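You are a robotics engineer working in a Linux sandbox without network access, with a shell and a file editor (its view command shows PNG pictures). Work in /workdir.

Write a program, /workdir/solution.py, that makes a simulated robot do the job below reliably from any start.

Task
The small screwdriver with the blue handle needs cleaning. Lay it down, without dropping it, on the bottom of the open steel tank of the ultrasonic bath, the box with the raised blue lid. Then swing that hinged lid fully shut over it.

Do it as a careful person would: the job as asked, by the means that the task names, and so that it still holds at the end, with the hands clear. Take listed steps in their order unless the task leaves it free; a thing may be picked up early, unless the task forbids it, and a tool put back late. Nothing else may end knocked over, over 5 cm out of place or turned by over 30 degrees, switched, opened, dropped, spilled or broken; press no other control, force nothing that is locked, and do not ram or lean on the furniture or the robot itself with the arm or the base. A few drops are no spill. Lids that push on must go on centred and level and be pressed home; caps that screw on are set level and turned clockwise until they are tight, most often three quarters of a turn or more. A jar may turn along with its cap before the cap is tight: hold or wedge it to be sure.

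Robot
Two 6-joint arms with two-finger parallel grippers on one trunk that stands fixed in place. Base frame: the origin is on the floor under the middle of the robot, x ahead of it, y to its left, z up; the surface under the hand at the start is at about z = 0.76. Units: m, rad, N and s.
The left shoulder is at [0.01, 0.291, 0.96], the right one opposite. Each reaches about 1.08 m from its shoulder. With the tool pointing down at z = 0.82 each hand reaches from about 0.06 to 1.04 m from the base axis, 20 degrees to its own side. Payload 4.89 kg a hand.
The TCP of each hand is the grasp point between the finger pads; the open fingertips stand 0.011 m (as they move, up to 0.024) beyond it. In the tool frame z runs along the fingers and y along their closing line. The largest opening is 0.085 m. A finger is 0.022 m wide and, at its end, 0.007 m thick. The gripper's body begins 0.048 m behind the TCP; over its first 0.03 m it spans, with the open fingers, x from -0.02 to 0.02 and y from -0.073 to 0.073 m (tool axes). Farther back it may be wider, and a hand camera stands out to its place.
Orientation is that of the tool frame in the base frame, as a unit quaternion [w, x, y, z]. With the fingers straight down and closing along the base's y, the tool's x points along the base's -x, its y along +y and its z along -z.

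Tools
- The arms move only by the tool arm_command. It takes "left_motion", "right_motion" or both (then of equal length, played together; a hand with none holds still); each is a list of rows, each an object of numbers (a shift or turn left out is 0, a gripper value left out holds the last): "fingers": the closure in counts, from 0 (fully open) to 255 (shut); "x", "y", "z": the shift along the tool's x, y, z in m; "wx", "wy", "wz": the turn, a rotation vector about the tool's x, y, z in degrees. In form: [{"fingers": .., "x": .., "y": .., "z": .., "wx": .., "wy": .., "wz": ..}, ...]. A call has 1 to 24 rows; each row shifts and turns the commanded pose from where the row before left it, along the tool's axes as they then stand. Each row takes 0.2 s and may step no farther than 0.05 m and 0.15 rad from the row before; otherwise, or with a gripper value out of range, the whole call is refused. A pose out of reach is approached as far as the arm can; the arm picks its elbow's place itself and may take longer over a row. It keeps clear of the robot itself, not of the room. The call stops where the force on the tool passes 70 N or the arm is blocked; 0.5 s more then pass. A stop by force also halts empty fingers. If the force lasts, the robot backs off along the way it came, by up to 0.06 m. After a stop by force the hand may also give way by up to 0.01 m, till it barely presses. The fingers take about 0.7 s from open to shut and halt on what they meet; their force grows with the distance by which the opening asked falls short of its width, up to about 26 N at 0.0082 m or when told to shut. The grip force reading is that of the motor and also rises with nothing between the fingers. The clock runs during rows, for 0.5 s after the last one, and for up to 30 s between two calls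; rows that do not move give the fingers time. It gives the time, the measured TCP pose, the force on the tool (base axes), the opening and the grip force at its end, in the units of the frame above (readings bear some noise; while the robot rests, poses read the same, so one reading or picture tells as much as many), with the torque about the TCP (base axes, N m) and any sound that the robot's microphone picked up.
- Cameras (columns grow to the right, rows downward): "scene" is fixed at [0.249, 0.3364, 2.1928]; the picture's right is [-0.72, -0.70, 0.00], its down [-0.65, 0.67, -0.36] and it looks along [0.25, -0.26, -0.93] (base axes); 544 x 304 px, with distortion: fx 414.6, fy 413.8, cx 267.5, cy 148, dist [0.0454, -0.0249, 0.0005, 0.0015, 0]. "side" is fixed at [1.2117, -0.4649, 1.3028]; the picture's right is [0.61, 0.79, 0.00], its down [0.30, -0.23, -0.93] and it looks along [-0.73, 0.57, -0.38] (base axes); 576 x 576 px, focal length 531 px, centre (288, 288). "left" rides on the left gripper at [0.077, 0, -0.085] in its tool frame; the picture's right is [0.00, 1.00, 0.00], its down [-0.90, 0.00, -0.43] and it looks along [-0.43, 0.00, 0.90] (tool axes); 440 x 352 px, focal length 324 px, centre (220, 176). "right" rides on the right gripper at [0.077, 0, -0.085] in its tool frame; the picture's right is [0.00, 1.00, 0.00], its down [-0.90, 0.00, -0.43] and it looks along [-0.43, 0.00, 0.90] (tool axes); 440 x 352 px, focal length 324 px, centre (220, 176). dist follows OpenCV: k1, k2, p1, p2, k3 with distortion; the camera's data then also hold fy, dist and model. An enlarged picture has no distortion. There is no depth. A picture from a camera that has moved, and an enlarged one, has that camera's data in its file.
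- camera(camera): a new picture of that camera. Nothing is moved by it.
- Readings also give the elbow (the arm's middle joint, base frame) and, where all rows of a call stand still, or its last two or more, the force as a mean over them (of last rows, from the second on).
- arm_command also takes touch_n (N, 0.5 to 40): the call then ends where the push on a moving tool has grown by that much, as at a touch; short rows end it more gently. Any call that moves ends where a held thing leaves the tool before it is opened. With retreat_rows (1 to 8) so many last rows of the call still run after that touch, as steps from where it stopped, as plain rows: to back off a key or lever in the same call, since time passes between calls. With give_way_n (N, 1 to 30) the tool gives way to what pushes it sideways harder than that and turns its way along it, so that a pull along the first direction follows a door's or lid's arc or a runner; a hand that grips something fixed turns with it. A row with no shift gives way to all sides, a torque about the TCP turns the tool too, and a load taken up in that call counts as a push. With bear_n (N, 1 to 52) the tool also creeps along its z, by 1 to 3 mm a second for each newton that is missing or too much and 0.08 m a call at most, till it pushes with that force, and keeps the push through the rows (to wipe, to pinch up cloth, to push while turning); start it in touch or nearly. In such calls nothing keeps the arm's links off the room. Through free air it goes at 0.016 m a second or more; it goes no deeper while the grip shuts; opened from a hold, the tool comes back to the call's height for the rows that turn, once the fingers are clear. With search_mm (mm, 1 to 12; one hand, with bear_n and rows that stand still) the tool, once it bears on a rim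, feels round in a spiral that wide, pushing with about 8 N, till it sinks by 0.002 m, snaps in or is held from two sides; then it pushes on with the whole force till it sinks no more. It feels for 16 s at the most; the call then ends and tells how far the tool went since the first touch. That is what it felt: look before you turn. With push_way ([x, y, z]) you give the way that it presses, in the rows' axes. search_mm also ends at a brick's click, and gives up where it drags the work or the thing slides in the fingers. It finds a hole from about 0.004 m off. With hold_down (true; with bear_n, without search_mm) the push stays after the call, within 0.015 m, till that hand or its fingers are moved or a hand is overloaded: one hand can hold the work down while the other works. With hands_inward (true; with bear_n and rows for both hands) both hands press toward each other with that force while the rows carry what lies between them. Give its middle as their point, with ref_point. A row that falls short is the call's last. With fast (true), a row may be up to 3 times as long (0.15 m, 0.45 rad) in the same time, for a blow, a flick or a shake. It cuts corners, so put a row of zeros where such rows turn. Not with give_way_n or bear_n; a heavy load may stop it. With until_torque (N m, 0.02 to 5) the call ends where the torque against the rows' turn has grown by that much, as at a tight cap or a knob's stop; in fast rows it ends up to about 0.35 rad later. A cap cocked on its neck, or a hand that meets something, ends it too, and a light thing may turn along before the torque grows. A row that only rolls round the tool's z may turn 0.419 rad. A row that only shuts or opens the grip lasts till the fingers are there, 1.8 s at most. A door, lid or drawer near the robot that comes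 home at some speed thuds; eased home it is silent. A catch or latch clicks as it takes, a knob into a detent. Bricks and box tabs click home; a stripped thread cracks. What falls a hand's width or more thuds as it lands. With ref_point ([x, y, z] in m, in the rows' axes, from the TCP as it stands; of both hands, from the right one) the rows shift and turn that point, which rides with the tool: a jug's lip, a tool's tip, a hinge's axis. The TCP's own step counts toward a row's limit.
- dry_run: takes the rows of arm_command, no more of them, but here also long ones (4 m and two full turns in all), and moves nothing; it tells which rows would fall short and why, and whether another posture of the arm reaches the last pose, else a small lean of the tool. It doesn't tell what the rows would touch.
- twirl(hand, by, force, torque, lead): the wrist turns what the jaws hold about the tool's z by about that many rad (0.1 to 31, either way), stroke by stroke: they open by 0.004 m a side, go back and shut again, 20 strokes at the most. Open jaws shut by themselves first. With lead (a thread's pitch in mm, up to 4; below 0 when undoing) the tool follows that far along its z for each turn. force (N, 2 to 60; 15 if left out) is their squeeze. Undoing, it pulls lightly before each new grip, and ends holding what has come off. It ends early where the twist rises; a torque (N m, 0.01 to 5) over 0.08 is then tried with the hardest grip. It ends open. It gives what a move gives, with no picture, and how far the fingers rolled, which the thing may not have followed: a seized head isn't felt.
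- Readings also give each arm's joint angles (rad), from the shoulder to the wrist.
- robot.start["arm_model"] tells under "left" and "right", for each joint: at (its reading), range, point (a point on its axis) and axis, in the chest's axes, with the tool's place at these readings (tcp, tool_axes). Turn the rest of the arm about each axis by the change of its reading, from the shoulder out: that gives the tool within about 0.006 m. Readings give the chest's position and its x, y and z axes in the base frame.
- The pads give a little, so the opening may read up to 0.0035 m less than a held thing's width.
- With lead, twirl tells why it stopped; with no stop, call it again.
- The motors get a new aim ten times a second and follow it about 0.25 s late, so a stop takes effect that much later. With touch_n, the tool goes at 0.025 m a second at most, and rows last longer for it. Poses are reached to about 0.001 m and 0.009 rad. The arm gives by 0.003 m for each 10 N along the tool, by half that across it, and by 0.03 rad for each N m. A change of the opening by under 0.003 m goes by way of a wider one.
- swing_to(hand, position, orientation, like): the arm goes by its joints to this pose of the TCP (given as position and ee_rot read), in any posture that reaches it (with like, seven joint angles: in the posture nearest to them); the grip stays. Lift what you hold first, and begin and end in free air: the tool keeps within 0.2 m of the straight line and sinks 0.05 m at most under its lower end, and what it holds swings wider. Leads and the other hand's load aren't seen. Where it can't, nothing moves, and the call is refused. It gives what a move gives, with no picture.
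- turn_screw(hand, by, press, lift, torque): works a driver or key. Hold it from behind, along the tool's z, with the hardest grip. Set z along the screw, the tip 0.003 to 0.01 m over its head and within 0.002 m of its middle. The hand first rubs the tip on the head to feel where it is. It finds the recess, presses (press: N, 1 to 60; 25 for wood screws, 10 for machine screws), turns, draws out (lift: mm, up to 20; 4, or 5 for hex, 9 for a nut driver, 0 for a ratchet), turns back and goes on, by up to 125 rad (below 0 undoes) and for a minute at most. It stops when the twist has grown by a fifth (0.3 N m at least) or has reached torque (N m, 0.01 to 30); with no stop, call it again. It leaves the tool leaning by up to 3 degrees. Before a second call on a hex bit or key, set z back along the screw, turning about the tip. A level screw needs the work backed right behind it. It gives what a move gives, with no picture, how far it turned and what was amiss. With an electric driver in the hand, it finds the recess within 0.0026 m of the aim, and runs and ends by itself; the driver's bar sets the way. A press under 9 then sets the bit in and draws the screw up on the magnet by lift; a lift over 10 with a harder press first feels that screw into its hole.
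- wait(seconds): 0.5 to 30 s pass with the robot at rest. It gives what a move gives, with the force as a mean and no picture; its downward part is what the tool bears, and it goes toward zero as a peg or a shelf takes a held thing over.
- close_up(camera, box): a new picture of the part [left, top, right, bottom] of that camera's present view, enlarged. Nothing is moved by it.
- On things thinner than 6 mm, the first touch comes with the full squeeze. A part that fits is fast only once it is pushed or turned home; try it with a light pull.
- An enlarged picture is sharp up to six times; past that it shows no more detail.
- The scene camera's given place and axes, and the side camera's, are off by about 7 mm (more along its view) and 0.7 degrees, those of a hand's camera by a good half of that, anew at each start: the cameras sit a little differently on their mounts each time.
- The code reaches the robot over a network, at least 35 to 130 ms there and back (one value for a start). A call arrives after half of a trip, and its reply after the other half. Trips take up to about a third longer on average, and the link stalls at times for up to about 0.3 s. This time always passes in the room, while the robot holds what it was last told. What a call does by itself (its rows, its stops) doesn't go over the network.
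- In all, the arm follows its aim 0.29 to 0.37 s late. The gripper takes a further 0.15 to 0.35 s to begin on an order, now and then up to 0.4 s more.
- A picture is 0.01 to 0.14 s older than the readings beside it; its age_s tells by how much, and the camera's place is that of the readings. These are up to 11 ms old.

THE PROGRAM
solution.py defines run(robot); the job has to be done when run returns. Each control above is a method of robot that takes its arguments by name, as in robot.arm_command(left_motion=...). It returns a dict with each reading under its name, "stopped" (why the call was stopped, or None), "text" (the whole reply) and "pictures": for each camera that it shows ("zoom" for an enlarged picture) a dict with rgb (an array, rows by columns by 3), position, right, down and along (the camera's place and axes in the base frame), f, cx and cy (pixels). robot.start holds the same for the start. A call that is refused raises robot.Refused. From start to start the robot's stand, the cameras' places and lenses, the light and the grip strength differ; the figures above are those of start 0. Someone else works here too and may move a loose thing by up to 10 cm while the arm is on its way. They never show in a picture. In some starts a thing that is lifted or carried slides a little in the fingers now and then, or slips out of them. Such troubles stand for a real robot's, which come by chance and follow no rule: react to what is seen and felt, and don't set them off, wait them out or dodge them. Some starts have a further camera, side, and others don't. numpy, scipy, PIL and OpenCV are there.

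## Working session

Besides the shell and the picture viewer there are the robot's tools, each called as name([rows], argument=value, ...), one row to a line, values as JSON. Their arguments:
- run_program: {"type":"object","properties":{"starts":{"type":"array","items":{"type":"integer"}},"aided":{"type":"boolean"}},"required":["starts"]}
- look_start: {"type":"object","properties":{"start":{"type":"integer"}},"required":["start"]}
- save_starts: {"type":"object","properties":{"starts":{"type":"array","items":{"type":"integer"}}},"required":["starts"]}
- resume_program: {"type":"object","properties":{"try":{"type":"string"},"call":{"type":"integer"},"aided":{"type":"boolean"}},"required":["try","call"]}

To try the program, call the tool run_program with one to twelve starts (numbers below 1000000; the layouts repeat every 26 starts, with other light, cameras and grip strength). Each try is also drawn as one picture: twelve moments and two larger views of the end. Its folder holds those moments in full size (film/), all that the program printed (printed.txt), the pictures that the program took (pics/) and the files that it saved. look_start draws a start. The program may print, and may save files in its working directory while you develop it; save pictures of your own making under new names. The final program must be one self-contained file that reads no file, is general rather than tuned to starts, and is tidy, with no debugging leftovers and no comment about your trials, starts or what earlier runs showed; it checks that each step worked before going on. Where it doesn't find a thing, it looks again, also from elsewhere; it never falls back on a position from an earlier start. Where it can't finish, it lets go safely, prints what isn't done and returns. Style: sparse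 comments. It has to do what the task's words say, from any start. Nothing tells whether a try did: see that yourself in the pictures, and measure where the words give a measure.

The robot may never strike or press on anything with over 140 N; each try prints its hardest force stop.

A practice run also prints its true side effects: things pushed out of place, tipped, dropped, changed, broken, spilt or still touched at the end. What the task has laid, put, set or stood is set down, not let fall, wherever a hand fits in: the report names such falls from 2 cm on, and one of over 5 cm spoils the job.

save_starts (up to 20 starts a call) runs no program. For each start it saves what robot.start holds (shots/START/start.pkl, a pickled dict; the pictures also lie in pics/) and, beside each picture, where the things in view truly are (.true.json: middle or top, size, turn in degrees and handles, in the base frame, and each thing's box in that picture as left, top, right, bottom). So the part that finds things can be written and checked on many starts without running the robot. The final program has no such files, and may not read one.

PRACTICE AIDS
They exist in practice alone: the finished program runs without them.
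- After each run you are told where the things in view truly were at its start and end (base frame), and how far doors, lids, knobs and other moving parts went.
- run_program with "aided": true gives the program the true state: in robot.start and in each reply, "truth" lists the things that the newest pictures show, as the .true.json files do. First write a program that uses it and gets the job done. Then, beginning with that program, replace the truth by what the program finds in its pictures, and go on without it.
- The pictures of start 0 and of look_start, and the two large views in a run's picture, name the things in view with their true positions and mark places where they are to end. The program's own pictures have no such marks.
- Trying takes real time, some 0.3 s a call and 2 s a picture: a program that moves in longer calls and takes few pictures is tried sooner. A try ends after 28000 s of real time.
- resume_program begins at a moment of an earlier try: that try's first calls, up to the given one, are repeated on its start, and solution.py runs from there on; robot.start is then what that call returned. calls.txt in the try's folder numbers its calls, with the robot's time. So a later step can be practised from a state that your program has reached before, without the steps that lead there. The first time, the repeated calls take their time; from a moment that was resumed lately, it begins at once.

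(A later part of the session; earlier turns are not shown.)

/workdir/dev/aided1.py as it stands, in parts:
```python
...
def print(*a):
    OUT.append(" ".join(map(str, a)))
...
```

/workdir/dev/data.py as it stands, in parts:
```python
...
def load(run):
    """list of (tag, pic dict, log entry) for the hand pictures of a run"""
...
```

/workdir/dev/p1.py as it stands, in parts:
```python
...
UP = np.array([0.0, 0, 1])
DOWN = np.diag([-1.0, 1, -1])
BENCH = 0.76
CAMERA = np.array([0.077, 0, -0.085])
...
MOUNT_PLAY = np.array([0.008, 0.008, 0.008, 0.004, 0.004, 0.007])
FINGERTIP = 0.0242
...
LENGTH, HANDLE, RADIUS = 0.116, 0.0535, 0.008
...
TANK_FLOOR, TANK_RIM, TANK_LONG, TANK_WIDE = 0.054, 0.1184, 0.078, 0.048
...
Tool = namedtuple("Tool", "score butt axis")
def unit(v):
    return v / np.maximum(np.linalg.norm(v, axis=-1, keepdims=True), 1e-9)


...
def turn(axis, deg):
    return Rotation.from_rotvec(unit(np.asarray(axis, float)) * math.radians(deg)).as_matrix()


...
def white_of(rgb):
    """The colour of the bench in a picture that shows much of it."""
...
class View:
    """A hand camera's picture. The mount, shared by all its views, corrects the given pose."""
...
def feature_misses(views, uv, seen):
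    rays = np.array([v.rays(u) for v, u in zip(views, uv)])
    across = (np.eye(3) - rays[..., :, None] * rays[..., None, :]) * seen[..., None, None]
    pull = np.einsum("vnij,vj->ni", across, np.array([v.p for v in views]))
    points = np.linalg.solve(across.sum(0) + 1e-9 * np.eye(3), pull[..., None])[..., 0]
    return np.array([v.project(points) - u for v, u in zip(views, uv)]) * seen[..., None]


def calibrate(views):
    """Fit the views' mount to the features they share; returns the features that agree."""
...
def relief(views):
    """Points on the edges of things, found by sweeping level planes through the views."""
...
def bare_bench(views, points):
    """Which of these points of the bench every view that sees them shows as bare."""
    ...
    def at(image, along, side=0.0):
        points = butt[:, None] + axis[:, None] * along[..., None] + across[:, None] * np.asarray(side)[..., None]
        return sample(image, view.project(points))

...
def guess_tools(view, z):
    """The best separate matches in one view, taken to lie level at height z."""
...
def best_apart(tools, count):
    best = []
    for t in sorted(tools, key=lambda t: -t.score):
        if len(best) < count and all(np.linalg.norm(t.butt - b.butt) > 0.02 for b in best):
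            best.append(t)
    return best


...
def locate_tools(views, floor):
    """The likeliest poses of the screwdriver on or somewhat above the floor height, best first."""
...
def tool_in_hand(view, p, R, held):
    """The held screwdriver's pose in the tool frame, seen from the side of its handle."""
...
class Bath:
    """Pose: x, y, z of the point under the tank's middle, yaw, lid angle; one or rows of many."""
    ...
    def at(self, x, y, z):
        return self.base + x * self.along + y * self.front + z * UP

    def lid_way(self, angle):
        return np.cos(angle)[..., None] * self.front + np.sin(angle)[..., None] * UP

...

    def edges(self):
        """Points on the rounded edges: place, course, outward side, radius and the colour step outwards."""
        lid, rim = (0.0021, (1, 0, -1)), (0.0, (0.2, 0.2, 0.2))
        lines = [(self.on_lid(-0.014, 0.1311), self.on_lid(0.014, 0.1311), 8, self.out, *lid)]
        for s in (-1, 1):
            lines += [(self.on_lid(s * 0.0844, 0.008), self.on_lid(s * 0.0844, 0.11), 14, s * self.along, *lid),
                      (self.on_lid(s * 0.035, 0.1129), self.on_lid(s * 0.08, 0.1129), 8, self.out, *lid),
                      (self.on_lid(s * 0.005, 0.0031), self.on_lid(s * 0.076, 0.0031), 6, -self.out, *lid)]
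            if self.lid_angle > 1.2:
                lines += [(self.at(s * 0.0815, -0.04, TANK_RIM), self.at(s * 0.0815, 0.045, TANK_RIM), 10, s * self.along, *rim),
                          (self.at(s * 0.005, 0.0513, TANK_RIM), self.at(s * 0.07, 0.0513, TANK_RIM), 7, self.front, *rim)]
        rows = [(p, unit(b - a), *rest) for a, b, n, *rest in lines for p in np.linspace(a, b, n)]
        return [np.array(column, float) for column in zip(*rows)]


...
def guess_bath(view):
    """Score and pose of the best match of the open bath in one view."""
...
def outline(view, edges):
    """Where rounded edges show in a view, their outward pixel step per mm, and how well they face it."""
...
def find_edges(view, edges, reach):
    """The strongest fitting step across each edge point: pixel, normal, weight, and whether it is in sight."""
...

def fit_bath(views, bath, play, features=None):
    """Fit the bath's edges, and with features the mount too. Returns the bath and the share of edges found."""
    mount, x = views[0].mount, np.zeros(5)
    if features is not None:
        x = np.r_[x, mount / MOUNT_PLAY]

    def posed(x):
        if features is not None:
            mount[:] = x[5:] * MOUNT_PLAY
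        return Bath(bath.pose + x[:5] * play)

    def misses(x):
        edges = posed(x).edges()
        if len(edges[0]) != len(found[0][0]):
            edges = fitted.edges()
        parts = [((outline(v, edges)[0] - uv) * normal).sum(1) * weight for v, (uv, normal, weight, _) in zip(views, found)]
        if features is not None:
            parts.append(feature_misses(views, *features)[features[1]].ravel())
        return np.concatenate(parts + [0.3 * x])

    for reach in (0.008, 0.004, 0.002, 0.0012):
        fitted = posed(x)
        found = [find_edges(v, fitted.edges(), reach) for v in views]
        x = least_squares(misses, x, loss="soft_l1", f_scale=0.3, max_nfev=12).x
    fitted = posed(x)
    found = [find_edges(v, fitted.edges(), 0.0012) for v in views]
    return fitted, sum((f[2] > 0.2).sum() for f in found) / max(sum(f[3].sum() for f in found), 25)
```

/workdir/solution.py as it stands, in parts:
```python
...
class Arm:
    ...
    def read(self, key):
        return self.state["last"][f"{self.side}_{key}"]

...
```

View /workdir/dev/a.png

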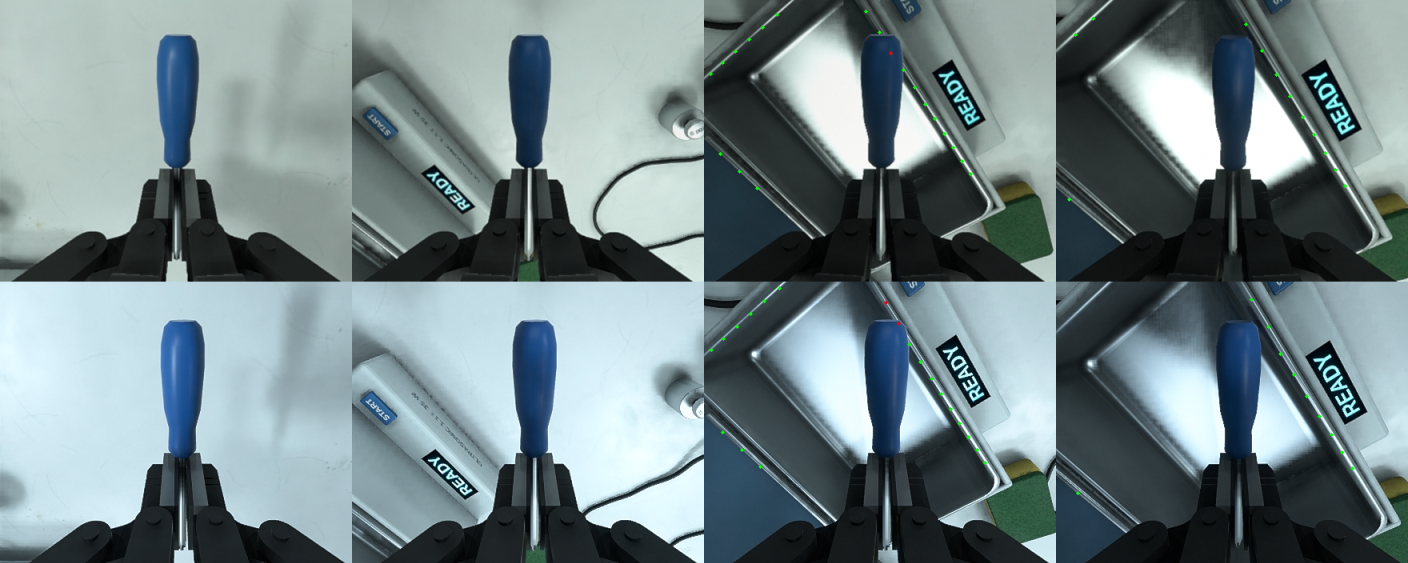

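```bash
cd /workdir; python - <<'E'
s=open('dev/p1.py').read()
s=s.replace("    def edges(self):","    def edges(self, with_rim):").replace("            if self.lid_angle > 1.2:","            if with_rim:")
a=s.index("def fit_bath(")
s=s[:a]+'''def fit_bath(views, bath, play, features=None):
    """Fit the bath's edges, and with features the mount too. Returns the bath and the share of edges found."""
    mount, with_rim = views[0].mount, bath.lid_angle > 1.2
    x = np.zeros(5) if features is None else np.r_[np.zeros(5), mount / MOUNT_PLAY]

    def posed(x):
        if features is not None:
            mount[:] = x[5:] * MOUNT_PLAY
        return Bath(bath.pose + x[:5] * play)

    def search(x, reach):
        edges = posed(x).edges(with_rim)
        return [find_edges(v, edges, reach) for v in views]

    def misses(x, found):
        edges = posed(x).edges(with_rim)
        parts = [((outline(v, edges)[0] - uv) * normal).sum(1) * weight for v, (uv, normal, weight, _) in zip(views, found)]
        if features is not None:
            parts.append(feature_misses(views, *features)[features[1]].ravel())
        return np.concatenate(parts + [0.3 * x])

    for reach in np.geomspace(min(play[0], 0.008), 0.0012, 4):
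        x = least_squares(misses, x, args=(search(x, reach),), loss="soft_l1", f_scale=0.3, max_nfev=12).x
    found = search(x, 0.0012)
    return posed(x), sum((f[2] > 0.2).sum() for f in found) / max(sum(f[3].sum() for f in found), 20)
'''
open('dev/p1.py','w').write(s)
E
cat > dev/p2.py <<'E'


# ---------------------------------------------------------------- the hands

SHAFT_GRIP = 0.0685
# Slant of the hand in the tank (degrees), and how far back and forward of the middle it then fits.
TANK_FIT = ((0, 30, 45), (0.0023, -0.0004, -0.0057), (0.0055, 0.0047, 0.0097))

Grasp = namedtuple("Grasp", "p R opening grip")


class Retry(Exception):
    """A step went wrong in a way that a new look may mend."""


class Unfinished(Exception):
    """The job can't be carried on."""


def yaw_of(R):
    return math.degrees(math.atan2(-R[1, 0], -R[0, 0]))


def upright(camera_way):
    """The tool pointing down, square to the given direction, with its camera on that side."""
    x = unit(camera_way)
    y = unit(np.cross(x, UP))
    return np.column_stack([x, y, np.cross(x, y)])


def view_pose(target, height, yaw=0.0, tilt=0.0):
    R = turn(UP, yaw) @ turn([0, 1, 0], tilt) @ DOWN
    ray = R @ turn([0, 1, 0], -19) @ UP
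    return target + ray * height / ray[2] - R @ CAMERA, R


def between(start, end, count):
    """Poses after start up to end; a wide turn goes by way of the wrist's middle position."""
    (p0, R0), (p1, R1) = start, end
    swing = yaw_of(R1) - yaw_of(R0)
    rest = Rotation.from_matrix((turn(UP, swing) @ R0).T @ R1).as_rotvec()
    return [(p0 + (p1 - p0) * t, turn(UP, swing * t) @ R0 @ Rotation.from_rotvec(rest * t).as_matrix())
            for t in np.arange(1, count + 1) / count]


def from_tool(points, tool):
    """Distance of each point from the screwdriver's surface."""
    along = ((points - tool.butt) @ tool.axis).clip(0, LENGTH)
    return np.linalg.norm(points - tool.butt - along[:, None] * tool.axis, axis=1) - np.where(along < HANDLE, RADIUS, 0.0025)


def clearance(points, p, R, opening, held=None):
    """Gap between the points and the hand, including the way it comes along its z."""
    q = (points - p) @ R
    # Parts of the hand: least and greatest x, half width, front.
    parts = ((-0.011, 0.011, opening / 2 + 0.0075, FINGERTIP), (-0.014, 0.014, opening / 2 + 0.018, -0.006),
             (-0.019, 0.019, opening / 4 + 0.04, -0.02), (-0.02, 0.02, opening / 5 + 0.053, -0.038),
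             (-0.02, 0.02, 0.068, -0.053), (-0.042, 0.042, 0.042, -0.066), (-0.058, 0.102, 0.025, -0.085),
             (-0.06, 0.06, 0.06, -0.14), (-0.1, 0.1, 0.1, -0.2))
    gaps = [] if held is None else [from_tool(q, held)]
    for lo, hi, half, front in parts:
        out = np.c_[np.maximum(lo - q[:, 0], q[:, 0] - hi), np.abs(q[:, 1]) - half, q[:, 2] - front]
        gaps.append(np.linalg.norm(out.clip(0), axis=1) + out.max(1).clip(None, 0))
    # The two nearest points may be stray ones.
    return np.partition(np.r_[np.min(gaps, 0), 1, 1, 1], 2)[2]


def grasp_pose(tool, grip, camera_side=-1, lean=0, roll=0):
    """Fingers astride the screwdriver, their ends down on what it lies on."""
    opening = 0.028 if grip < HANDLE else 0.022
    axis = tool.axis if abs(tool.axis[2]) > 0.12 else unit(tool.axis * [1, 1, 0])
    square = upright(axis * camera_side)
    tilt = turn([1, 0, 0], roll) @ turn([0, 1, 0], -lean)
    lowest = max(tilt[2] @ [x, y * (opening / 2 + 0.007), FINGERTIP] for x in (-0.011, 0.011) for y in (-1, 1))
    R = square @ tilt
    return Grasp(tool.butt + tool.axis * grip - R[:, 2] * (lowest - RADIUS) / tilt[2, 2], R, opening, grip)


class Arm:
    def __init__(self, robot, side, readings):
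        self.robot, self.side, self.readings = robot, side, readings
        self.sign = 1 if side == "left" else -1
        self.shoulder = np.array([0.01, 0.291 * self.sign, 0.96])
        self.mount, self.white, self.survey, self.held = np.zeros(6), None, [], None
        self.calibrated = False

    @property
    def p(self):
        return np.array(self.readings[f"{self.side}_position"], float)

    @property
    def R(self):
        w, x, y, z = self.readings[f"{self.side}_ee_rot"]
        return Rotation.from_quat([x, y, z, w]).as_matrix()

    @property
    def opening(self):
        return self.readings[f"{self.side}_opening"]

    def send(self, rows, **options):
        self.readings.update(self.robot.arm_command(**{f"{self.side}_motion": rows}, **options))
        return not self.readings["stopped"]

    def rows(self, poses, step, spin=7.0):
        path = [(self.p, self.R)]
        for p, R in poses:
            angle = abs(yaw_of(R) - yaw_of(path[-1][1])) + math.degrees(math.acos(np.clip(R[:, 2] @ path[-1][1][:, 2], -1, 1)))
            path += between(path[-1], (p, R), max(1, math.ceil(np.linalg.norm(p - path[-1][0]) / step), math.ceil(angle / spin)))
        steps = [[*R0.T @ (p1 - p0), *Rotation.from_matrix(R0.T @ R1).as_rotvec(degrees=True)] for (p0, R0), (p1, R1) in zip(path, path[1:])]
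        return [dict(zip(("x", "y", "z", "wx", "wy", "wz"), map(float, s))) for s in steps]

    def move(self, *poses, step=0.04, touch=None):
        """Go through the poses; False if a touch or anything else stopped the hand."""
        rows, options = self.rows(poses, step) + [{}], {"touch_n": touch} if touch else {}
        calls = np.array_split(np.arange(len(rows)), math.ceil(len(rows) / 24))
        return all(self.send([rows[i] for i in call], **options) for call in calls)

    def shift(self, by, **options):
        return self.move((self.p + by, self.R), **options)

    def reaches(self, *poses):
        rows = self.rows(poses, step=0.3, spin=60)
        return "fall short" not in self.robot.dry_run(**{f"{self.side}_motion": rows})["text"]

    def grip(self, opening):
        closure = np.interp(opening, [0, 0.008, 0.018, 0.0453, 0.0853], [255, 230, 200, 120, 0])
        self.send([{"fingers": int(round(closure))}])

    def look(self):
        picture = self.robot.camera(camera=self.side)["pictures"][self.side]
        if self.white is None:
            self.white = white_of(picture["rgb"])
        return View(picture, self.mount, self.white, self.opening)

    def look_from(self, poses):
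        if self.opening < 0.07:
            self.grip(0.0853)
        views = []
        for pose in poses:
            self.move(pose)
            views.append(self.look())
        return views

    def rise(self):
        """Draw back along the fingers to above the things on the bench."""
        short = BENCH + 0.3 - self.p[2]
        if short > 0.005:
            self.shift(self.R[:, 2] * short / min(self.R[2, 2], -0.5), step=0.03)

    def park(self):
        self.rise()
        self.move((np.array([0.44, 0.42 * self.sign, BENCH + 0.42]), DOWN))


# ---------------------------------------------------------------- the job

class Job:
    def __init__(self, robot):
        self.readings = dict(robot.start)
        self.arms = [Arm(robot, side, self.readings) for side in ("left", "right")]
        self.active = self.placer = self.bath = self.spot = None
        self.cloud = np.zeros((0, 3))
        self.missed = []
        self.bath_confirmed = self.laid = self.shut = False

    def use(self, arm):
        if self.active not in (None, arm):
            self.active.park()
        self.active = arm
        return arm

    def arm_for(self, point):
        if self.placer and np.linalg.norm((point - self.placer.shoulder)[:2]) < 0.7:
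            return self.placer
        return min(self.arms, key=lambda arm: np.linalg.norm(point - arm.shoulder))

    # ---- finding things

    def survey(self, wide=False):
        places = ((0.33, 0.14), (0.68, 0.14), (0.66, 0.42), (0.36, 0.55)) if wide else ((0.44, 0.12), (0.56, 0.24), (0.44, 0.38))
        for arm in self.arms:
            self.use(arm).rise()
            arm.survey = arm.look_from([(np.array([x, y * arm.sign, BENCH + 0.44]), DOWN) for x, y in places])

    def find_bath(self, fresh=False):
        for wide in (False, True):
            if fresh or wide:
                self.survey(wide)
            score, bath = max((guess_bath(v) for arm in self.arms for v in arm.survey), key=lambda guess: guess[0])
            if score < 0.7:
                continue
            arm = self.use(self.arms[int(bath.base[1] < 0)])
            angles = ((40, 0), (0, 20), (0, 0), (-20, -12), (-40, 0))
            views = arm.look_from([view_pose(bath.at(0, -0.01, 0.114), 0.33, yaw, tilt) for yaw, tilt in angles])
            features = calibrate(views + arm.survey)
            bath, share = fit_bath(views + arm.survey, bath, np.array([0.02, 0.02, 0.002, 0.1, 0.1]), features)
            if share > 0.7:
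                self.bath, self.placer, arm.calibrated = bath, arm, True
                self.cloud = np.vstack([self.cloud, relief(views[::2] + arm.survey)])
                return
        raise Unfinished("the open ultrasonic bath was not found")

    def inspect(self, place, swing=0):
        """Look for the screwdriver from all round a place, and note what stands near it."""
        arm = self.use(self.arm_for(place))
        arm.rise()
        known = self.spot is not None and np.linalg.norm((place - self.spot)[:2]) < 0.03
        angles = ((35, -5), (0, 10), (-35, -5)) if known else ((35, -5), (0, 10), (0, -5), (-15, -20), (-35, -5))
        target = np.array([*place[:2], BENCH + RADIUS])
        views = arm.look_from([view_pose(target, 0.4, arm.sign * (yaw + swing), tilt) for yaw, tilt in angles])
        if not arm.calibrated:
            arm.calibrated = calibrate(views + arm.survey)[0].shape[1] > 20
        for floor in (BENCH, BENCH + 0.07):
            tools = locate_tools(views, floor)
            if tools and tools[0].score > 0.4:
                break
        else:
            return None
        if not known:
            self.cloud = np.vstack([self.cloud, relief(views + arm.survey)])
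        self.cloud = self.cloud[from_tool(self.cloud, tools[0]) > 0.006]
        return tools[0]

    def likely_places(self):
        guesses = [t for arm in self.arms for v in arm.survey for t in guess_tools(v, BENCH + RADIUS)]
        votes = [t._replace(score=t.score + 0.2 * sum(u.score for u in guesses if np.linalg.norm(u.butt - t.butt) < 0.02)) for t in guesses]
        places = []
        for t in best_apart(votes, 8):
            middle = t.butt + t.axis * LENGTH / 2
            if len(places) < 3 and middle[0] < 1.0 and all(np.linalg.norm(middle - p) > 0.08 for p in places):
                places.append(middle)
        return places

    def find_tool(self, last_seen):
        def places():
            if last_seen is not None:
                yield last_seen, 0
                self.survey()
            yield from ((p, 0) for p in self.likely_places())
            if last_seen is not None:
                yield last_seen, 40
            self.survey(wide=True)
            yield from ((p, -40) for p in self.likely_places())

        for place, swing in places():
            tool = self.inspect(place, swing)
            if tool:
                middle = tool.butt + tool.axis * LENGTH / 2
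                return (self.inspect(middle) or tool) if np.linalg.norm((middle - place)[:2]) > 0.04 else tool
        raise Unfinished("the screwdriver was not found")

    def in_tank(self, tool):
        ends = np.array([tool.butt, tool.butt + tool.axis * LENGTH]) - self.bath.at(0, 0, TANK_FLOOR)
        return bool((np.abs(ends @ self.bath.along) < TANK_LONG + 0.005).all() and (np.abs(ends @ self.bath.front) < TANK_WIDE + 0.005).all()
                    and (ends[:, 2] < RADIUS + 0.012).all())

    def free_spot(self):
        """A bare place on the bench that both hands reach."""
        xs, ys = np.meshgrid(np.arange(0.28, 0.8, 0.004), np.arange(-0.3, 0.3, 0.004))
        grid = np.dstack([xs, ys, np.full_like(xs, BENCH)])
        room = 0.004 * cv2.distanceTransform(bare_bench([v for arm in self.arms for v in arm.survey], grid).astype(np.uint8), cv2.DIST_L2, 5)
        tall = np.vstack([self.cloud[self.cloud[:, 2] > BENCH + 0.025], self.bath.base])
        merit = (room.clip(0, 0.085) + 0.5 * cKDTree(tall[:, :2]).query(grid[..., :2])[0].clip(0, 0.15)
                 + np.linalg.norm(grid - self.bath.base, axis=2).clip(0, 0.25) - 0.1 * np.hypot(xs - 0.5, ys))
        merit[(xs < 0.4) | (np.linalg.norm((grid - self.placer.shoulder)[..., :2], axis=2) > 0.68) | (np.abs(ys) > 0.2)] = -1
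        return grid.reshape(-1, 3)[merit.argmax()]

    # ---- picking up and carrying

    def obstacles(self, tool):
        near = self.cloud[np.linalg.norm(self.cloud - tool.butt, axis=1) < 0.4]
        high = near[:, 2] > tool.butt[2] + tool.axis[2] * 0.03
        return near[high], near[~high & (near[:, 2] > tool.butt[2] - RADIUS + 0.002)]

    def standoff(self, grasp):
        near = self.cloud[np.linalg.norm((self.cloud - grasp.p)[:, :2], axis=1) < 0.25]
        height = max(near[:, 2].max(initial=0) + 0.06, grasp.p[2] + 0.17)
        return grasp.p + grasp.R[:, 2] * (height - grasp.p[2]) / grasp.R[2, 2], grasp.R

    def usable(self, arm, grasp):
        fresh = all(np.linalg.norm(grasp.p - g.p) > 0.008 or np.trace(grasp.R.T @ g.R) < 2.96 for g in self.missed)
        return fresh and abs(yaw_of(grasp.R)) < 140 and arm.reaches(self.standoff(grasp), grasp[:2])

    def tank_grasp(self, arm, tool):
        """The upright grasp of the shaft, the only one slim enough for the tank; None if it can't be had."""
        grasp = grasp_pose(tool, SHAFT_GRIP)
        if arm is self.placer and abs(tool.axis[2]) < 0.1 and clearance(self.obstacles(tool)[0], *grasp[:3]) > 0.005 and self.usable(arm, grasp):
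            return grasp
        return None

    def freest_grasp(self, arm, tool):
        high, low = self.obstacles(tool)
        options = []
        for grip, side, lean, roll in product((0.026, 0.036, 0.07), (1, -1), (0, 15, 30, 40, -15, -30), (0, -12, 12)):
            grasp = grasp_pose(tool, grip, side, lean, roll)
            gap = clearance(high, *grasp[:3])
            q = (low - grasp.p) @ grasp.R
            litter = min(((np.abs(q[:, 0]) < 0.013) & (np.abs(q[:, 1]) < grasp.opening / 2 + 0.008)).sum(), 20)
            cost = abs(lean) / 100 + abs(roll) / 30 + 0.5 * (grip > HANDLE) + max(abs(yaw_of(grasp.R)) - 90, 0) / 100 + litter / 100
            if gap > -0.004:
                options.append((100 * min(gap, 0.012) + 200 * min(gap, 0.003) - cost, grasp))
        for _, grasp in sorted(options, key=lambda option: -option[0])[:25]:
            if self.usable(arm, grasp):
                return grasp
        raise Unfinished("the hand finds no room round the screwdriver")

    def pick(self, arm, tool, grasp):
        arm.move(self.standoff(grasp))
        arm.grip(grasp.opening)
        R, way = grasp.R, grasp.R[:, 2]
        for back in (0.11, 0.04):
            if not arm.move((grasp.p - way * back, R), touch=4):
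                self.missed.append(grasp)
                raise Retry("the hand touched something on its way to the screwdriver")
            seen = refine_tool([arm.look()], tool, BENCH - 0.01, lift=1e-6)
            shift = (seen.butt - tool.butt + (seen.axis - tool.axis) * grasp.grip) * [1, 1, 0]
            if seen.score < 0.3 or np.linalg.norm(shift) > 0.008:
                raise Retry("the screwdriver is not where it was seen")
        if way[2] < -0.99:
            tool, grasp = seen, grasp._replace(p=grasp.p + shift)
        arm.move((grasp.p - way * 0.012, R), step=0.005, touch=3) and arm.move((grasp.p + way * 0.004, R), step=0.002, touch=2.5)
        if (grasp.p - arm.p) @ way > 0.0055:
            self.missed.append(grasp)
            raise Retry("the fingers came down on something beside the screwdriver")
        arm.move((arm.p + 0.001 * UP, R))
        arm.grip(0)
        if grasp.grip > HANDLE and arm.opening > 0.008:
            arm.grip(grasp.opening)
            arm.shift(unit(tool.axis * [1, 1, 0]) * 0.004, step=0.002, touch=3)
            arm.grip(0)
        thinnest, thickest = (0.002, 0.008) if grasp.grip > HANDLE else (0.009, 0.021)
        if not thinnest < arm.opening < thickest:
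            arm.grip(0.028)
            self.missed.append(grasp)
            raise Retry(f"the fingers closed to {arm.opening * 1000:.0f} mm, which is not the screwdriver")
        arm.held = Tool(1.0, arm.R.T @ (tool.butt - arm.p) * [1, 0, 1], unit(arm.R.T @ tool.axis * [1, 0, 1]))
        self.carry(arm, (arm.p + 0.012 * UP, R), step=0.004, touch=5)

    def carry(self, arm, *poses, **options):
        arrived = arm.move(*poses, **options)
        if not arrived:
            arm.send([{}])
        if arm.opening < 0.002:
            arm.held = None
            raise Retry("the screwdriver slipped out of the fingers")
        return arrived

    def carry_across(self, arm, goal, R):
        """Draw back until a level way is free, then carry to the goal or above it."""
        columns = np.vstack([self.cloud[self.cloud[:, 2] > BENCH + drop] - drop * UP for drop in np.arange(0, 0.3, 0.02)])
        columns = columns[np.unique((columns / 0.008).round(), axis=0, return_index=True)[1]]
        for back in np.arange(0, 0.3, 0.02):
            start = arm.p - arm.R[:, 2] * back
            end = np.array([*goal[:2], start[2]])
            way = [(start, arm.R)] + between((start, arm.R), (end, R), 20)
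            if start[2] > goal[2] - 0.002 and all(clearance(columns, *pose, arm.opening, arm.held) > 0.015 for pose in way):
                break
        self.carry(arm, (start, arm.R), step=0.01, touch=6)
        for _ in range(3):
            if self.carry(arm, (np.array([*goal[:2], max(arm.p[2], goal[2])]), R), touch=5):
                return
            clear = arm.p - 0.01 * unit(end - start)
            self.carry(arm, (clear, arm.R), (clear + 0.05 * UP, arm.R), touch=8)
        raise Unfinished("the way across the bench is blocked")

    def lay_on_bench(self, arm):
        """Lay the screwdriver at a free place, turned so that the hand at the bath can take it."""
        if self.spot is None:
            self.spot = self.free_spot()
        axis = arm.R @ arm.held.axis
        level = turn(np.cross(UP, axis), math.degrees(math.asin(axis[2]))) @ arm.R
        options = []
        for swing in range(-180, 180, 10):
            R = turn(UP, swing) @ level
            p = self.spot + RADIUS * UP - R @ (arm.held.butt + arm.held.axis * LENGTH / 2)
            gap = clearance(self.cloud[self.cloud[:, 2] > BENCH + 0.012], p, R, 0.03, arm.held)
            options.append((max(abs(yaw_of(R)), abs(yaw_of(upright(-R @ arm.held.axis)))) + 0.2 * abs(swing) - 5000 * min(gap, 0.02), p, R))
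        _, p, R = min(options, key=lambda option: option[0])
        self.carry_across(arm, p + 0.04 * UP, R)
        self.carry(arm, (p + 0.02 * UP, R), touch=2.5)
        for touch in (2, 6):
            if arm.p[2] > p[2] + 0.005:
                self.carry(arm, (p - 0.008 * UP, R), step=0.002, touch=touch)
        self.let_go(arm)

    def let_go(self, arm):
        arm.grip(0.03)
        arm.held = None
        arm.shift(-0.03 * arm.R[:, 2], step=0.006)
        arm.rise()

    # ---- the bath

    def tank_pose(self, held, bias=(0, 0.0)):
        """Where the hand is when the screwdriver lies slantwise on the tank's floor, handle to the front."""
        reach, slants = held.butt[0], np.arange(20, 45)
        back = np.interp(slants, *TANK_FIT[:2])
        forward = np.minimum(np.interp(slants, *TANK_FIT[::2]), TANK_WIDE - 0.005 - reach * np.sin(np.radians(slants)))
        best = (forward - back).argmax()
        slant, offset = math.radians(slants[best] + bias[0]), (forward + back)[best] / 2 + bias[1]
        R = min((upright(end * math.cos(slant) * self.bath.along + math.sin(slant) * self.bath.front) for end in (-1, 1)), key=lambda R: abs(yaw_of(R)))
        depth = held.butt[2] + held.axis[2] * reach + RADIUS
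        return self.bath.at((LENGTH / 2 - reach) * R[:, 0] @ self.bath.along, offset, TANK_FLOOR + depth), R

    def check_hold(self, arm):
        view = arm.look()
        held = tool_in_hand(view, arm.p, arm.R, arm.held)
        if held.score > 0.4:
            arm.held = held
        if held.score <= 0.4 or abs(held.axis[2]) > 0.15 or not 0.06 < held.butt[0] < 0.085:
            raise Retry("the screwdriver has slid in the fingers")
        return view

    def lay_in_tank(self, arm):
        self.check_hold(arm)
        p, R = self.tank_pose(arm.held)
        hover = (TANK_RIM - TANK_FLOOR + 0.024) * UP
        # Come in over the end of the front panel that has no button.
        gate = p + hover + 0.14 * self.bath.front + 0.06 * self.bath.along
        self.carry_across(arm, gate, R)
        self.check_hold(arm)
        try:
            self.lower_into_tank(arm, hover)
        except Retry:
            if arm.held:
                self.carry(arm, (np.array([*arm.p[:2], gate[2]]), arm.R), step=0.005)
                self.carry(arm, (gate, R), step=0.02)
            raise
        arm.grip(0.01)
        arm.held = None
        arm.shift(hover, step=0.005, touch=4)
        arm.move((arm.p + 0.012 * self.bath.front + 0.06 * UP, arm.R), step=0.02)
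        arm.rise()

    def lower_into_tank(self, arm, hover):
        bias = np.zeros(2)
        for attempt in range(4):
            p, R = self.tank_pose(arm.held, bias)
            if not self.carry(arm, (np.array([*arm.p[:2], p[2] + hover[2]]), arm.R), (p + hover, R), touch=4):
                self.bath_confirmed = None
                raise Retry("the hand touched something over the bath")
            bath, share = fit_bath([self.check_hold(arm)], self.bath, np.array([0.003, 0.003, 1e-5, 0.02, 0.02]))
            if share > 0.6:
                self.bath = bath
            elif not self.bath_confirmed:
                self.bath_confirmed = None
                raise Retry("the bath is not where it was seen")
            p, R = self.tank_pose(arm.held, bias)
            self.carry(arm, (p + hover - 0.01 * UP, R), step=0.004, touch=3)
            if self.carry(arm, (p + 0.03 * UP, R), step=0.003, touch=2.5):
                self.carry(arm, (p - 0.008 * UP, R), step=0.002, touch=2.5)
            above = arm.p[2] - p[2]
            if above < 0.004 + abs(arm.held.axis[2]) * arm.held.butt[0]:
                return
            # High up it is the handle that meets the rim, low down the knuckles.
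            bias += (-2, -0.001) if above > 0.025 else (2, 0.0015 * (-1, 2, -2, 0)[attempt])
        raise Retry("the screwdriver did not reach the bottom of the tank")

    def look_into_tank(self):
        arm = self.use(self.placer)
        views = arm.look_from([view_pose(self.bath.at(0, 0, TANK_FLOOR), 0.35, yaw, tilt) for yaw, tilt in ((25, 10), (0, 22), (-25, 10))])
        bath, share = fit_bath(views, self.bath, np.array([0.008, 0.008, 1e-5, 0.05, 0.05]))
        if share > 0.7:
            self.bath = bath
        else:
            self.find_bath(fresh=True)
        tools = locate_tools(views, self.bath.base[2] + TANK_FLOOR)
        return bool(tools) and tools[0].score > 0.3 and self.in_tank(tools[0])

    def place_screwdriver(self):
        last_seen = None
        for _ in range(12):
            tool = self.find_tool(last_seen)
            last_seen = tool.butt + tool.axis * LENGTH / 2
            if self.in_tank(tool) and self.look_into_tank():
                return
            arm = self.use(self.arm_for(last_seen))
            try:
                grasp = self.tank_grasp(arm, tool)
                self.pick(arm, tool, grasp or self.freest_grasp(arm, tool))
                if grasp:
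                    self.lay_in_tank(arm)
                    last_seen = self.bath.base
                    if self.look_into_tank():
                        return
                    print("The screwdriver is not seen lying in the tank; looking for it.")
                else:
                    self.lay_on_bench(arm)
                    last_seen = self.spot
            except Retry as trouble:
                print(f"Trying again: {trouble}.")
                if arm.held:
                    try:
                        self.lay_on_bench(arm)
                    except Retry as trouble:
                        print(f"Trying again: {trouble}.")
                last_seen = arm.p
                arm.shift(-0.03 * arm.R[:, 2], step=0.006)
                arm.rise()
                if self.bath_confirmed is None:
                    self.find_bath(fresh=True)
                    self.bath_confirmed = True
        raise Unfinished("too many tries went wrong")

    def fork_pose(self, angle, gap, back=0.0):
        """The parted fingertips astride the lid's tab, the front one touching it at this lid angle."""
        bath = self.bath
        square = min((upright(end * bath.along) for end in (-1, 1)), key=lambda R: abs(yaw_of(R)))
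        swing = turn(bath.along, np.interp(angle, [10, 96], [30, 96]) - 90)
        R = swing @ square
        tab = bath.hinge + 0.134 * bath.lid_way(np.radians(angle))
        return tab - swing @ bath.front * gap / 2 + R[:, 2] * (0.01 - FINGERTIP - back), R

    def lid_angle(self):
        arm = self.placer
        views = arm.look_from([view_pose(self.bath.at(0, 0, TANK_RIM), 0.33, yaw, 8) for yaw in (30, -30)])
        fits = []
        for angle in (0, *range(100, 0, -5)):
            start = Bath([*self.bath.pose[:4], math.radians(angle)])
            fits.append(fit_bath(views, start, np.array([0.008, 0.008, 1e-5, 0.05, 0.05])))
            if fits[-1][1] > 0.85:
                break
        bath, share = max(fits, key=lambda fit: fit[1])
        if share < 0.6:
            raise Unfinished("the lid can't be made out in the pictures")
        self.bath = bath
        return math.degrees(bath.lid_angle)

    def shut_lid(self):
        arm, gap = self.use(self.placer), 0.026
        angle = math.degrees(self.bath.lid_angle)
        for _ in range(3):
            start = angle - 5
            arm.move(self.fork_pose(start, gap, 0.1))
            arm.grip(gap)
            arm.move(self.fork_pose(start, gap, 0.03))
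            # The back finger pushes until the lid tips over; the front one then lets it down.
            if arm.move(self.fork_pose(start, gap), step=0.005, touch=4):
                if arm.move(*(self.fork_pose(a, gap) for a in np.linspace(start, 5, 37)[1:]), touch=6):
                    arm.move(*(self.fork_pose(a, gap) for a in np.linspace(5, -1.5, 24)[1:]), touch=6)
            arm.shift(-0.06 * arm.R[:, 2], step=0.01)
            arm.move((np.array([*arm.p[:2], max(arm.p[2], BENCH + 0.33)]), arm.R), step=0.03)
            angle = self.lid_angle()
            if angle < 1.5:
                return
            if angle < 20:
                break
        raise Unfinished(f"the lid stays open by {angle:.0f} degrees")

    def work(self):
        self.survey()
        self.find_bath()
        self.place_screwdriver()
        self.laid = True
        self.shut_lid()
        self.shut = True

    def withdraw(self):
        for arm in self.arms:
            if arm.held:
                arm.move((np.array([*arm.p[:2], BENCH + 0.015]), arm.R), step=0.003, touch=2.5)
                self.let_go(arm)
        if self.active:
            self.active.park()


def run(robot):
    job = Job(robot)
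    for step in (job.work, job.withdraw):
        try:
            step()
        except (Unfinished, robot.Refused) as trouble:
            print(f"Stopped: {trouble}.")
    if not job.laid:
        print("Not done: the screwdriver is not in the tank.")
    if not job.shut:
        print("Not done: the lid is not shut.")
    else:
        print("Done: the screwdriver lies in the tank and the lid is shut.")
E
cat > dev/trace.py <<'E'


# ---- dev trace (not part of the final program)
import time as _time
_LOG = []
def _fmt(x):
    if isinstance(x, np.ndarray): return np.array2string(x.round(4), separator=",", suppress_small=True) if x.size < 8 else f"<{x.shape}>"
    if isinstance(x, Grasp): return f"G({_fmt(x.p)} yaw {yaw_of(x.R):.0f} z {_fmt(x.R[:, 2].round(2))} g {x.grip})"
    if isinstance(x, Tool): return f"T({x.score:.2f} mid {_fmt(x.butt + x.axis * .058)} yaw {math.degrees(math.atan2(x.axis[1], x.axis[0])):.1f} pitch {math.degrees(math.asin(x.axis[2])):.1f})"
    if isinstance(x, Bath): return f"B({_fmt(x.base)} {np.degrees(x.pose[3:]).round(1)})"
    if isinstance(x, (list, tuple)): return "[" + " ".join(map(_fmt, x)) + "]"
    if isinstance(x, float): return f"{x:.3f}"
    return str(x) if isinstance(x, (int, str, type(None), np.generic)) else ""
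_J = {}
def _wrap(owner, name):
    f = owner[name] if isinstance(owner, dict) else getattr(owner, name)
    def g(*a, **k):
        t0 = _time.time()
        try:
            r = f(*a, **k)
        except Exception as e:
            _LOG.append(f"{_J['j'].readings['t']:.0f} {name} raised {e!r}"); raise
        _LOG.append(f"{_J['j'].readings['t']:.0f} {name} ({_time.time() - t0:.0f}s) {_fmt(r)}")
        return r
    owner.__setitem__(name, g) if isinstance(owner, dict) else setattr(owner, name, g)
for _n in "fit_bath locate_tools tool_in_hand relief calibrate".split(): _wrap(globals(), _n)
for _n in "likely_places free_spot tank_grasp freest_grasp pick lay_on_bench lay_in_tank look_into_tank lid_angle".split(): _wrap(Job, _n)
_refine = refine_tool
def refine_tool(views, *a, **k):
    r = _refine(views, *a, **k)
    if len(views) == 1: _LOG.append(f"   close look {_fmt(r)}")
    return r
_send = Arm.send
def _s(self, rows, **k):
    r = _send(self, rows, **k); d = self.readings
    heard = [l for l in d["text"].split("\n") if "heard" in l]
    if not r or heard or rows[0].get("fingers") == 255:
        why = "touch" if "as was asked" in str(d["stopped"]) else d["stopped"]
        _LOG.append(f"{d['t']:.0f}    {self.side} {why} at {_fmt(self.p)} open {self.opening} F {d[self.side + '_ft_force']} {heard or ''}")
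    return r
Arm.send = _s
_init = Job.__init__
def _i(self, robot):
    _init(self, robot); _J["j"] = self
Job.__init__ = _i
_run = run
def run(robot):
    _LOG.clear()
    try:
        _run(robot)
    finally:
        open("trace.txt", "w").write("\n".join(_LOG) + "\n"); np.save("cloud.npy", _J["j"].cloud)
E
cat dev/p1.py dev/p2.py dev/trace.py > solution.py; python -c "import solution"; python - <<'E'
import pickle,numpy as np
P=np.array([[*d['left_position'],*d['right_position']] for d in (pickle.load(open(f'/workdir/shots/{s}/start.pkl','rb')) for s in range(26))]); print(P.min(0),P.max(0))
E
```

```text
[ 0.3809  0.0017  1.1492  0.4284 -0.5419  1.142 ] [ 0.5435  0.1465  1.2419  0.5887 -0.258   1.2306]
```

run_program(starts=[0])

```text
start 0: the program ran to its end; ended at 284 s after 109 calls; force stops 0; side effects: none; picture: runs/009_start0/film.png
truly, at the start (base frame, m): stubby screwdriver middle [0.744, 0.389, 0.768], turned 142.0 degrees; bath tank top [0.56, -0.208, 0.814], turned -180.0 degrees; bath lid middle [0.56, -0.277, 0.941], turned to 100.0 degrees (shut 0.0, open 100.0); ultrasonic bath plug middle [0.33, -0.338, 0.84], turned -180.0 degrees; start button middle [0.505, -0.132, 0.813], slid to -0.0 (shut 0.0, open 0.002); ultrasonic bath middle [0.56, -0.192, 0.82], turned -180.0 degrees; measuring jug middle [0.29, -0.19, 0.832], turned 90.0 degrees; ultrasonic bath cord middle [0.389, -0.293, 0.771]
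truly, at the end (base frame, m): stubby screwdriver middle [0.586, -0.216, 0.822], turned -33.0 degrees; bath lid middle [0.56, -0.205, 0.883], turned to -0.0 degrees (shut 0.0, open 100.0); ultrasonic bath plug middle [0.33, -0.338, 0.84], turned -180.0 degrees; test lead socket middle [0.506, 0.418, 0.78], turned -30.0 degrees; ultrasonic bath cord middle [0.389, -0.293, 0.771]; usb extension lead middle [0.554, 0.368, 0.763]; usb plug middle [0.507, 0.286, 0.764], turned -91.0 degrees; measuring jug middle [0.29, -0.19, 0.832], turned 90.0 degrees
truly, parts that move: bath lid turns from 0 (shut) to 100 (open) degrees: 100 at the start, -0 to 100 on the way, -0 at the end; start button slides from 0 (shut) to 2 (open) mm: -0 at the start, -0 to -0 on the way, -0 at the end; charging button slides from 0 (shut) to 2 (open) mm: -0 at the start, -0 to -0 on the way, -0 at the end; isolator switch turns from -45 (shut) to 45 (open) degrees: -45 at the start, -45 to -45 on the way, -45 at the end; esc key slides from 0 (shut) to 3 (open) mm: -0 at the start, -0 to -0 on the way, -0 at the end; ordinal key slides from 0 (shut) to 3 (open) mm: -0 at the start, -0 to -0 on the way, -0 at the end; shift key slides from 0 (shut) to 3 (open) mm: -0 at the start, -0 to -0 on the way, -0 at the end; tab key slides from 0 (shut) to 3 (open) mm: -0 at the start, -0 to -0 on the way, -0 at the end
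Done: the screwdriver lies in the tank and the lid is shut.
```

```bash
cd /workdir
cat runs/009_start0/trace.txt
```

```text
26 calibrate (1s) [<(8, 47, 2)> <(8, 47)>]
26 fit_bath (2s) [B([ 0.5604,-0.2078, 0.7605] [-0.  99.9]) 0.944]
26 relief (9s) <(4861, 3)>
26 likely_places (4s) [[0.7431,0.3848,0.768 ] [0.5319,0.4473,0.768 ] [0.6486,0.5002,0.768 ]]
56 calibrate (1s) [<(8, 42, 2)> <(8, 42)>]
56 locate_tools (12s) [T(0.69 mid [0.7458,0.3886,0.7687] yaw 141.9 pitch -1.0) T(0.29 mid [0.7029,0.4222,0.7675] yaw -37.7 pitch -0.2) T(0.25 mid [0.7252,0.4007,0.7675] yaw -15.5 pitch -4.5)]
56 relief (17s) <(17369, 3)>
56 tank_grasp (0s) None
56 freest_grasp (21s) G([0.7515,0.3841,0.7867] yaw -38 z [ 0.51,-0.4 ,-0.77] g 0.036)
   close look T(0.64 mid [0.7456,0.3888,0.7687] yaw 143.6 pitch -1.0)
   close look T(0.58 mid [0.7483,0.3867,0.7687] yaw 144.3 pitch -1.0)
106    left touch at [0.7497,0.3845,0.7868] open 0.0281 F [0.4, -0.5, 0.4] 
109    left None at [0.7496,0.3848,0.7878] open 0.015 F [-0.6, -0.1, -0.2] 
111 pick (28s) None
111 free_spot (0s) [0.488,0.032,0.76 ]
143    left touch at [0.4895,0.0245,0.7879] open 0.015 F [-0.4, -0.1, 1.2] 
150 lay_on_bench (60s) None
164 locate_tools (1s) [T(0.55 mid [0.4872,0.0312,0.7694] yaw 95.9 pitch 1.4) T(0.17 mid [ 0.4929,-0.0287, 0.7658] yaw -85.5 pitch -5.0) T(0.08 mid [0.7934,0.3788,0.7741] yaw -36.5 pitch -1.3)]
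164 tank_grasp (1s) G([0.4862,0.0416,0.7858] yaw 96 z [ 0., 0.,-1.] g 0.0685)
   close look T(0.67 mid [0.4893,0.0313,0.7694] yaw 92.6 pitch 1.4)
   close look T(0.66 mid [0.4894,0.0315,0.7694] yaw 92.7 pitch 1.4)
185    right touch at [0.4891,0.0409,0.7841] open 0.0222 F [-0.1, -0.2, 0.4] 
188    right None at [0.4891,0.0409,0.7852] open 0.0053 F [0.1, 0.0, 0.3] 
190 pick (29s) None
190 tool_in_hand (0s) T(0.78 mid [ 0.0085,-0.0007, 0.0173] yaw 180.0 pitch -3.5)
205 tool_in_hand (0s) T(0.84 mid [ 0.0086,-0.0004, 0.0172] yaw 180.0 pitch -3.0)
212 tool_in_hand (0s) T(0.83 mid [ 0.0088,-0.0003, 0.0169] yaw 180.0 pitch -2.1)
212 fit_bath (0s) [B([ 0.5597,-0.2074, 0.7605] [1.000e-01 1.005e+02]) 0.900]
223    right touch at [ 0.5676,-0.2071, 0.8392] open 0.0053 F [0.1, -0.1, -0.5] 
233 lay_in_tank (59s) None
243 fit_bath (1s) [B([ 0.5605,-0.2076, 0.7605] [ -0.1 100. ]) 1.000]
243 locate_tools (1s) [T(0.65 mid [ 0.558 ,-0.2014, 0.82  ] yaw -35.6 pitch -2.4) T(0.31 mid [ 0.5073,-0.1672, 0.8228] yaw 147.0 pitch 1.5)]
243 look_into_tank (11s) True
268    right None at [ 0.5627,-0.125 , 0.8965] open 0.0259 F [-0.1, -0.3, 0.7] ['heard: thud']
281 fit_bath (1s) [B([ 0.5603,-0.2074, 0.7605] [ 0.  -1.1]) 0.992]
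281 lid_angle (9s) -1.091
```

View /workdir/runs/009_start0/film.png

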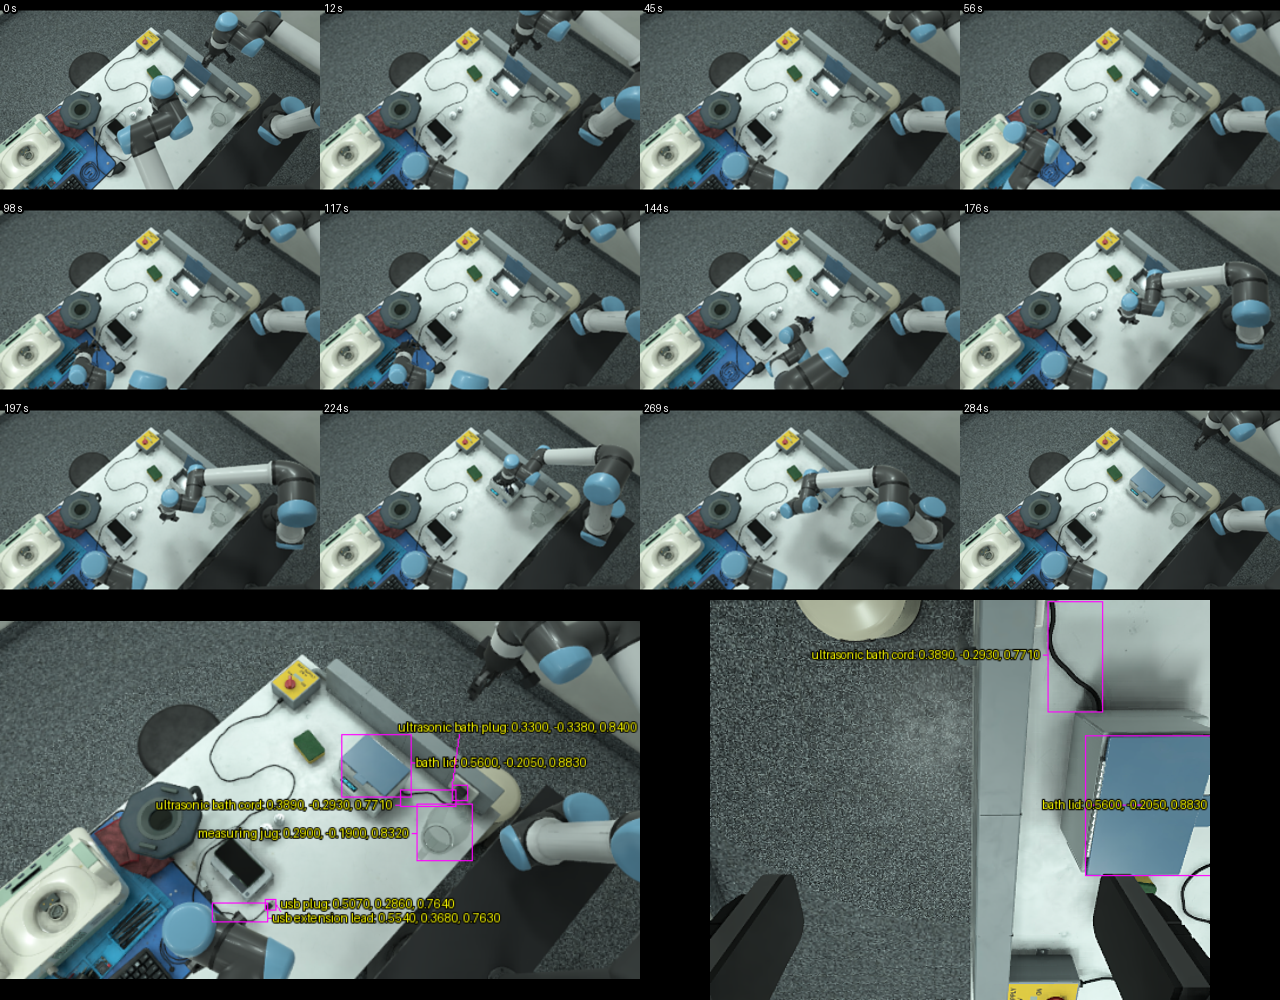

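```bash
cd /workdir; tail -28 runs/009_start0/calls.txt | cut -c1-170; cat > solution.py <<'E'
def run(robot):
    for t in robot.camera(camera="scene")["truth"] + robot.camera(camera="right")["truth"]:
        if "screwdriver" in t["name"]: print(t)
E
```

```text
82 223.1 s arm_command
83 224.1 s arm_command
84 225.4 s arm_command
85 230.0 s arm_command
86 231.8 s arm_command
87 233.3 s arm_command
88 235.3 s arm_command
89 238.3 s arm_command
90 238.4 s camera
91 240.5 s arm_command
92 240.6 s camera
93 242.8 s arm_command
94 242.9 s camera
95 246.8 s arm_command
96 248.5 s arm_command
97 249.9 s arm_command
98 252.1 s arm_command
99 257.7 s arm_command
100 262.9 s arm_command
101 268.4 s arm_command
102 270.6 s arm_command
103 272.8 s arm_command
104 274.3 s arm_command
105 277.9 s arm_command
106 278.0 s camera
107 281.0 s arm_command
108 281.1 s camera
109 284.0 s arm_command
```

resume_program(try="009_start0", call=100, aided=true)

```text
start 0: the program ran to its end; ended at 262 s after 2 calls; force stops 0; side effects: bath lid is still touched; picture: runs/010_start0/film.png
truly, at the start (base frame, m): stubby screwdriver middle [0.744, 0.389, 0.768], turned 142.0 degrees; bath tank top [0.56, -0.208, 0.814], turned -180.0 degrees; bath lid middle [0.56, -0.277, 0.941], turned to 100.0 degrees (shut 0.0, open 100.0); ultrasonic bath plug middle [0.33, -0.338, 0.84], turned -180.0 degrees; start button middle [0.505, -0.132, 0.813], slid to -0.0 (shut 0.0, open 0.002); ultrasonic bath middle [0.56, -0.192, 0.82], turned -180.0 degrees; measuring jug middle [0.29, -0.19, 0.832], turned 90.0 degrees; ultrasonic bath cord middle [0.389, -0.293, 0.771]
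truly, at the end (base frame, m): stubby screwdriver middle [0.559, -0.202, 0.822], turned -34.0 degrees; bath tank top [0.56, -0.208, 0.814], turned -180.0 degrees; bath lid middle [0.56, -0.206, 0.89], turned to 6.4 degrees (shut 0.0, open 100.0); start button middle [0.505, -0.132, 0.813], slid to -0.0 (shut 0.0, open 0.002); ultrasonic bath middle [0.56, -0.192, 0.82], turned -180.0 degrees; sponge middle [0.78, -0.15, 0.776]; ultrasonic bath cord middle [0.389, -0.293, 0.771]; test weight middle [0.67, 0.09, 0.781], turned -90.0 degrees; measuring jug middle [0.29, -0.19, 0.832], turned 90.0 degrees; ultrasonic bath plug middle [0.33, -0.338, 0.84], turned -180.0 degrees; test weight middle [0.67, 0.145, 0.787], turned -90.0 degrees; test lead middle [0.804, 0.144, 0.764]; test lead socket middle [0.506, 0.418, 0.78], turned -30.0 degrees; phone middle [0.655, 0.265, 0.797], turned 90.0 degrees; charging button middle [0.571, 0.312, 0.794], slid to -0.0 (shut 0.0, open 0.002); charging power bank middle [0.641, 0.273, 0.776], turned 90.0 degrees
truly, parts that move: bath lid turns from 0 (shut) to 100 (open) degrees: 100 at the start, 6.4 to 100 on the way, 6.4 at the end; start button slides from 0 (shut) to 2 (open) mm: -0 at the start, -0 to -0 on the way, -0 at the end; charging button slides from 0 (shut) to 2 (open) mm: -0 at the start, -0 to -0 on the way, -0 at the end; isolator switch turns from -45 (shut) to 45 (open) degrees: -45 at the start, -45 to -45 on the way, -45 at the end; esc key slides from 0 (shut) to 3 (open) mm: -0 at the start, -0 to -0 on the way, -0 at the end; ordinal key slides from 0 (shut) to 3 (open) mm: -0 at the start, -0 to -0 on the way, -0 at the end; tab key slides from 0 (shut) to 3 (open) mm: -0 at the start, -0 to -0 on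 the way, -0 at the end; shift key slides from 0 (shut) to 3 (open) mm: -0 at the start, -0 to -0 on the way, -0 at the end
{'name': 'stubby screwdriver', 'centre': [0.559, -0.202, 0.822], 'size': [0.116, 0.018, 0.016], 'yaw': -34.0, 'tilt': 0, 'foot_top_z': [0.814, 0.83]}
{'name': 'stubby screwdriver', 'centre': [0.559, -0.202, 0.822], 'size': [0.116, 0.018, 0.016], 'yaw': -34.0, 'tilt': 0, 'foot_top_z': [0.814, 0.83]}
```

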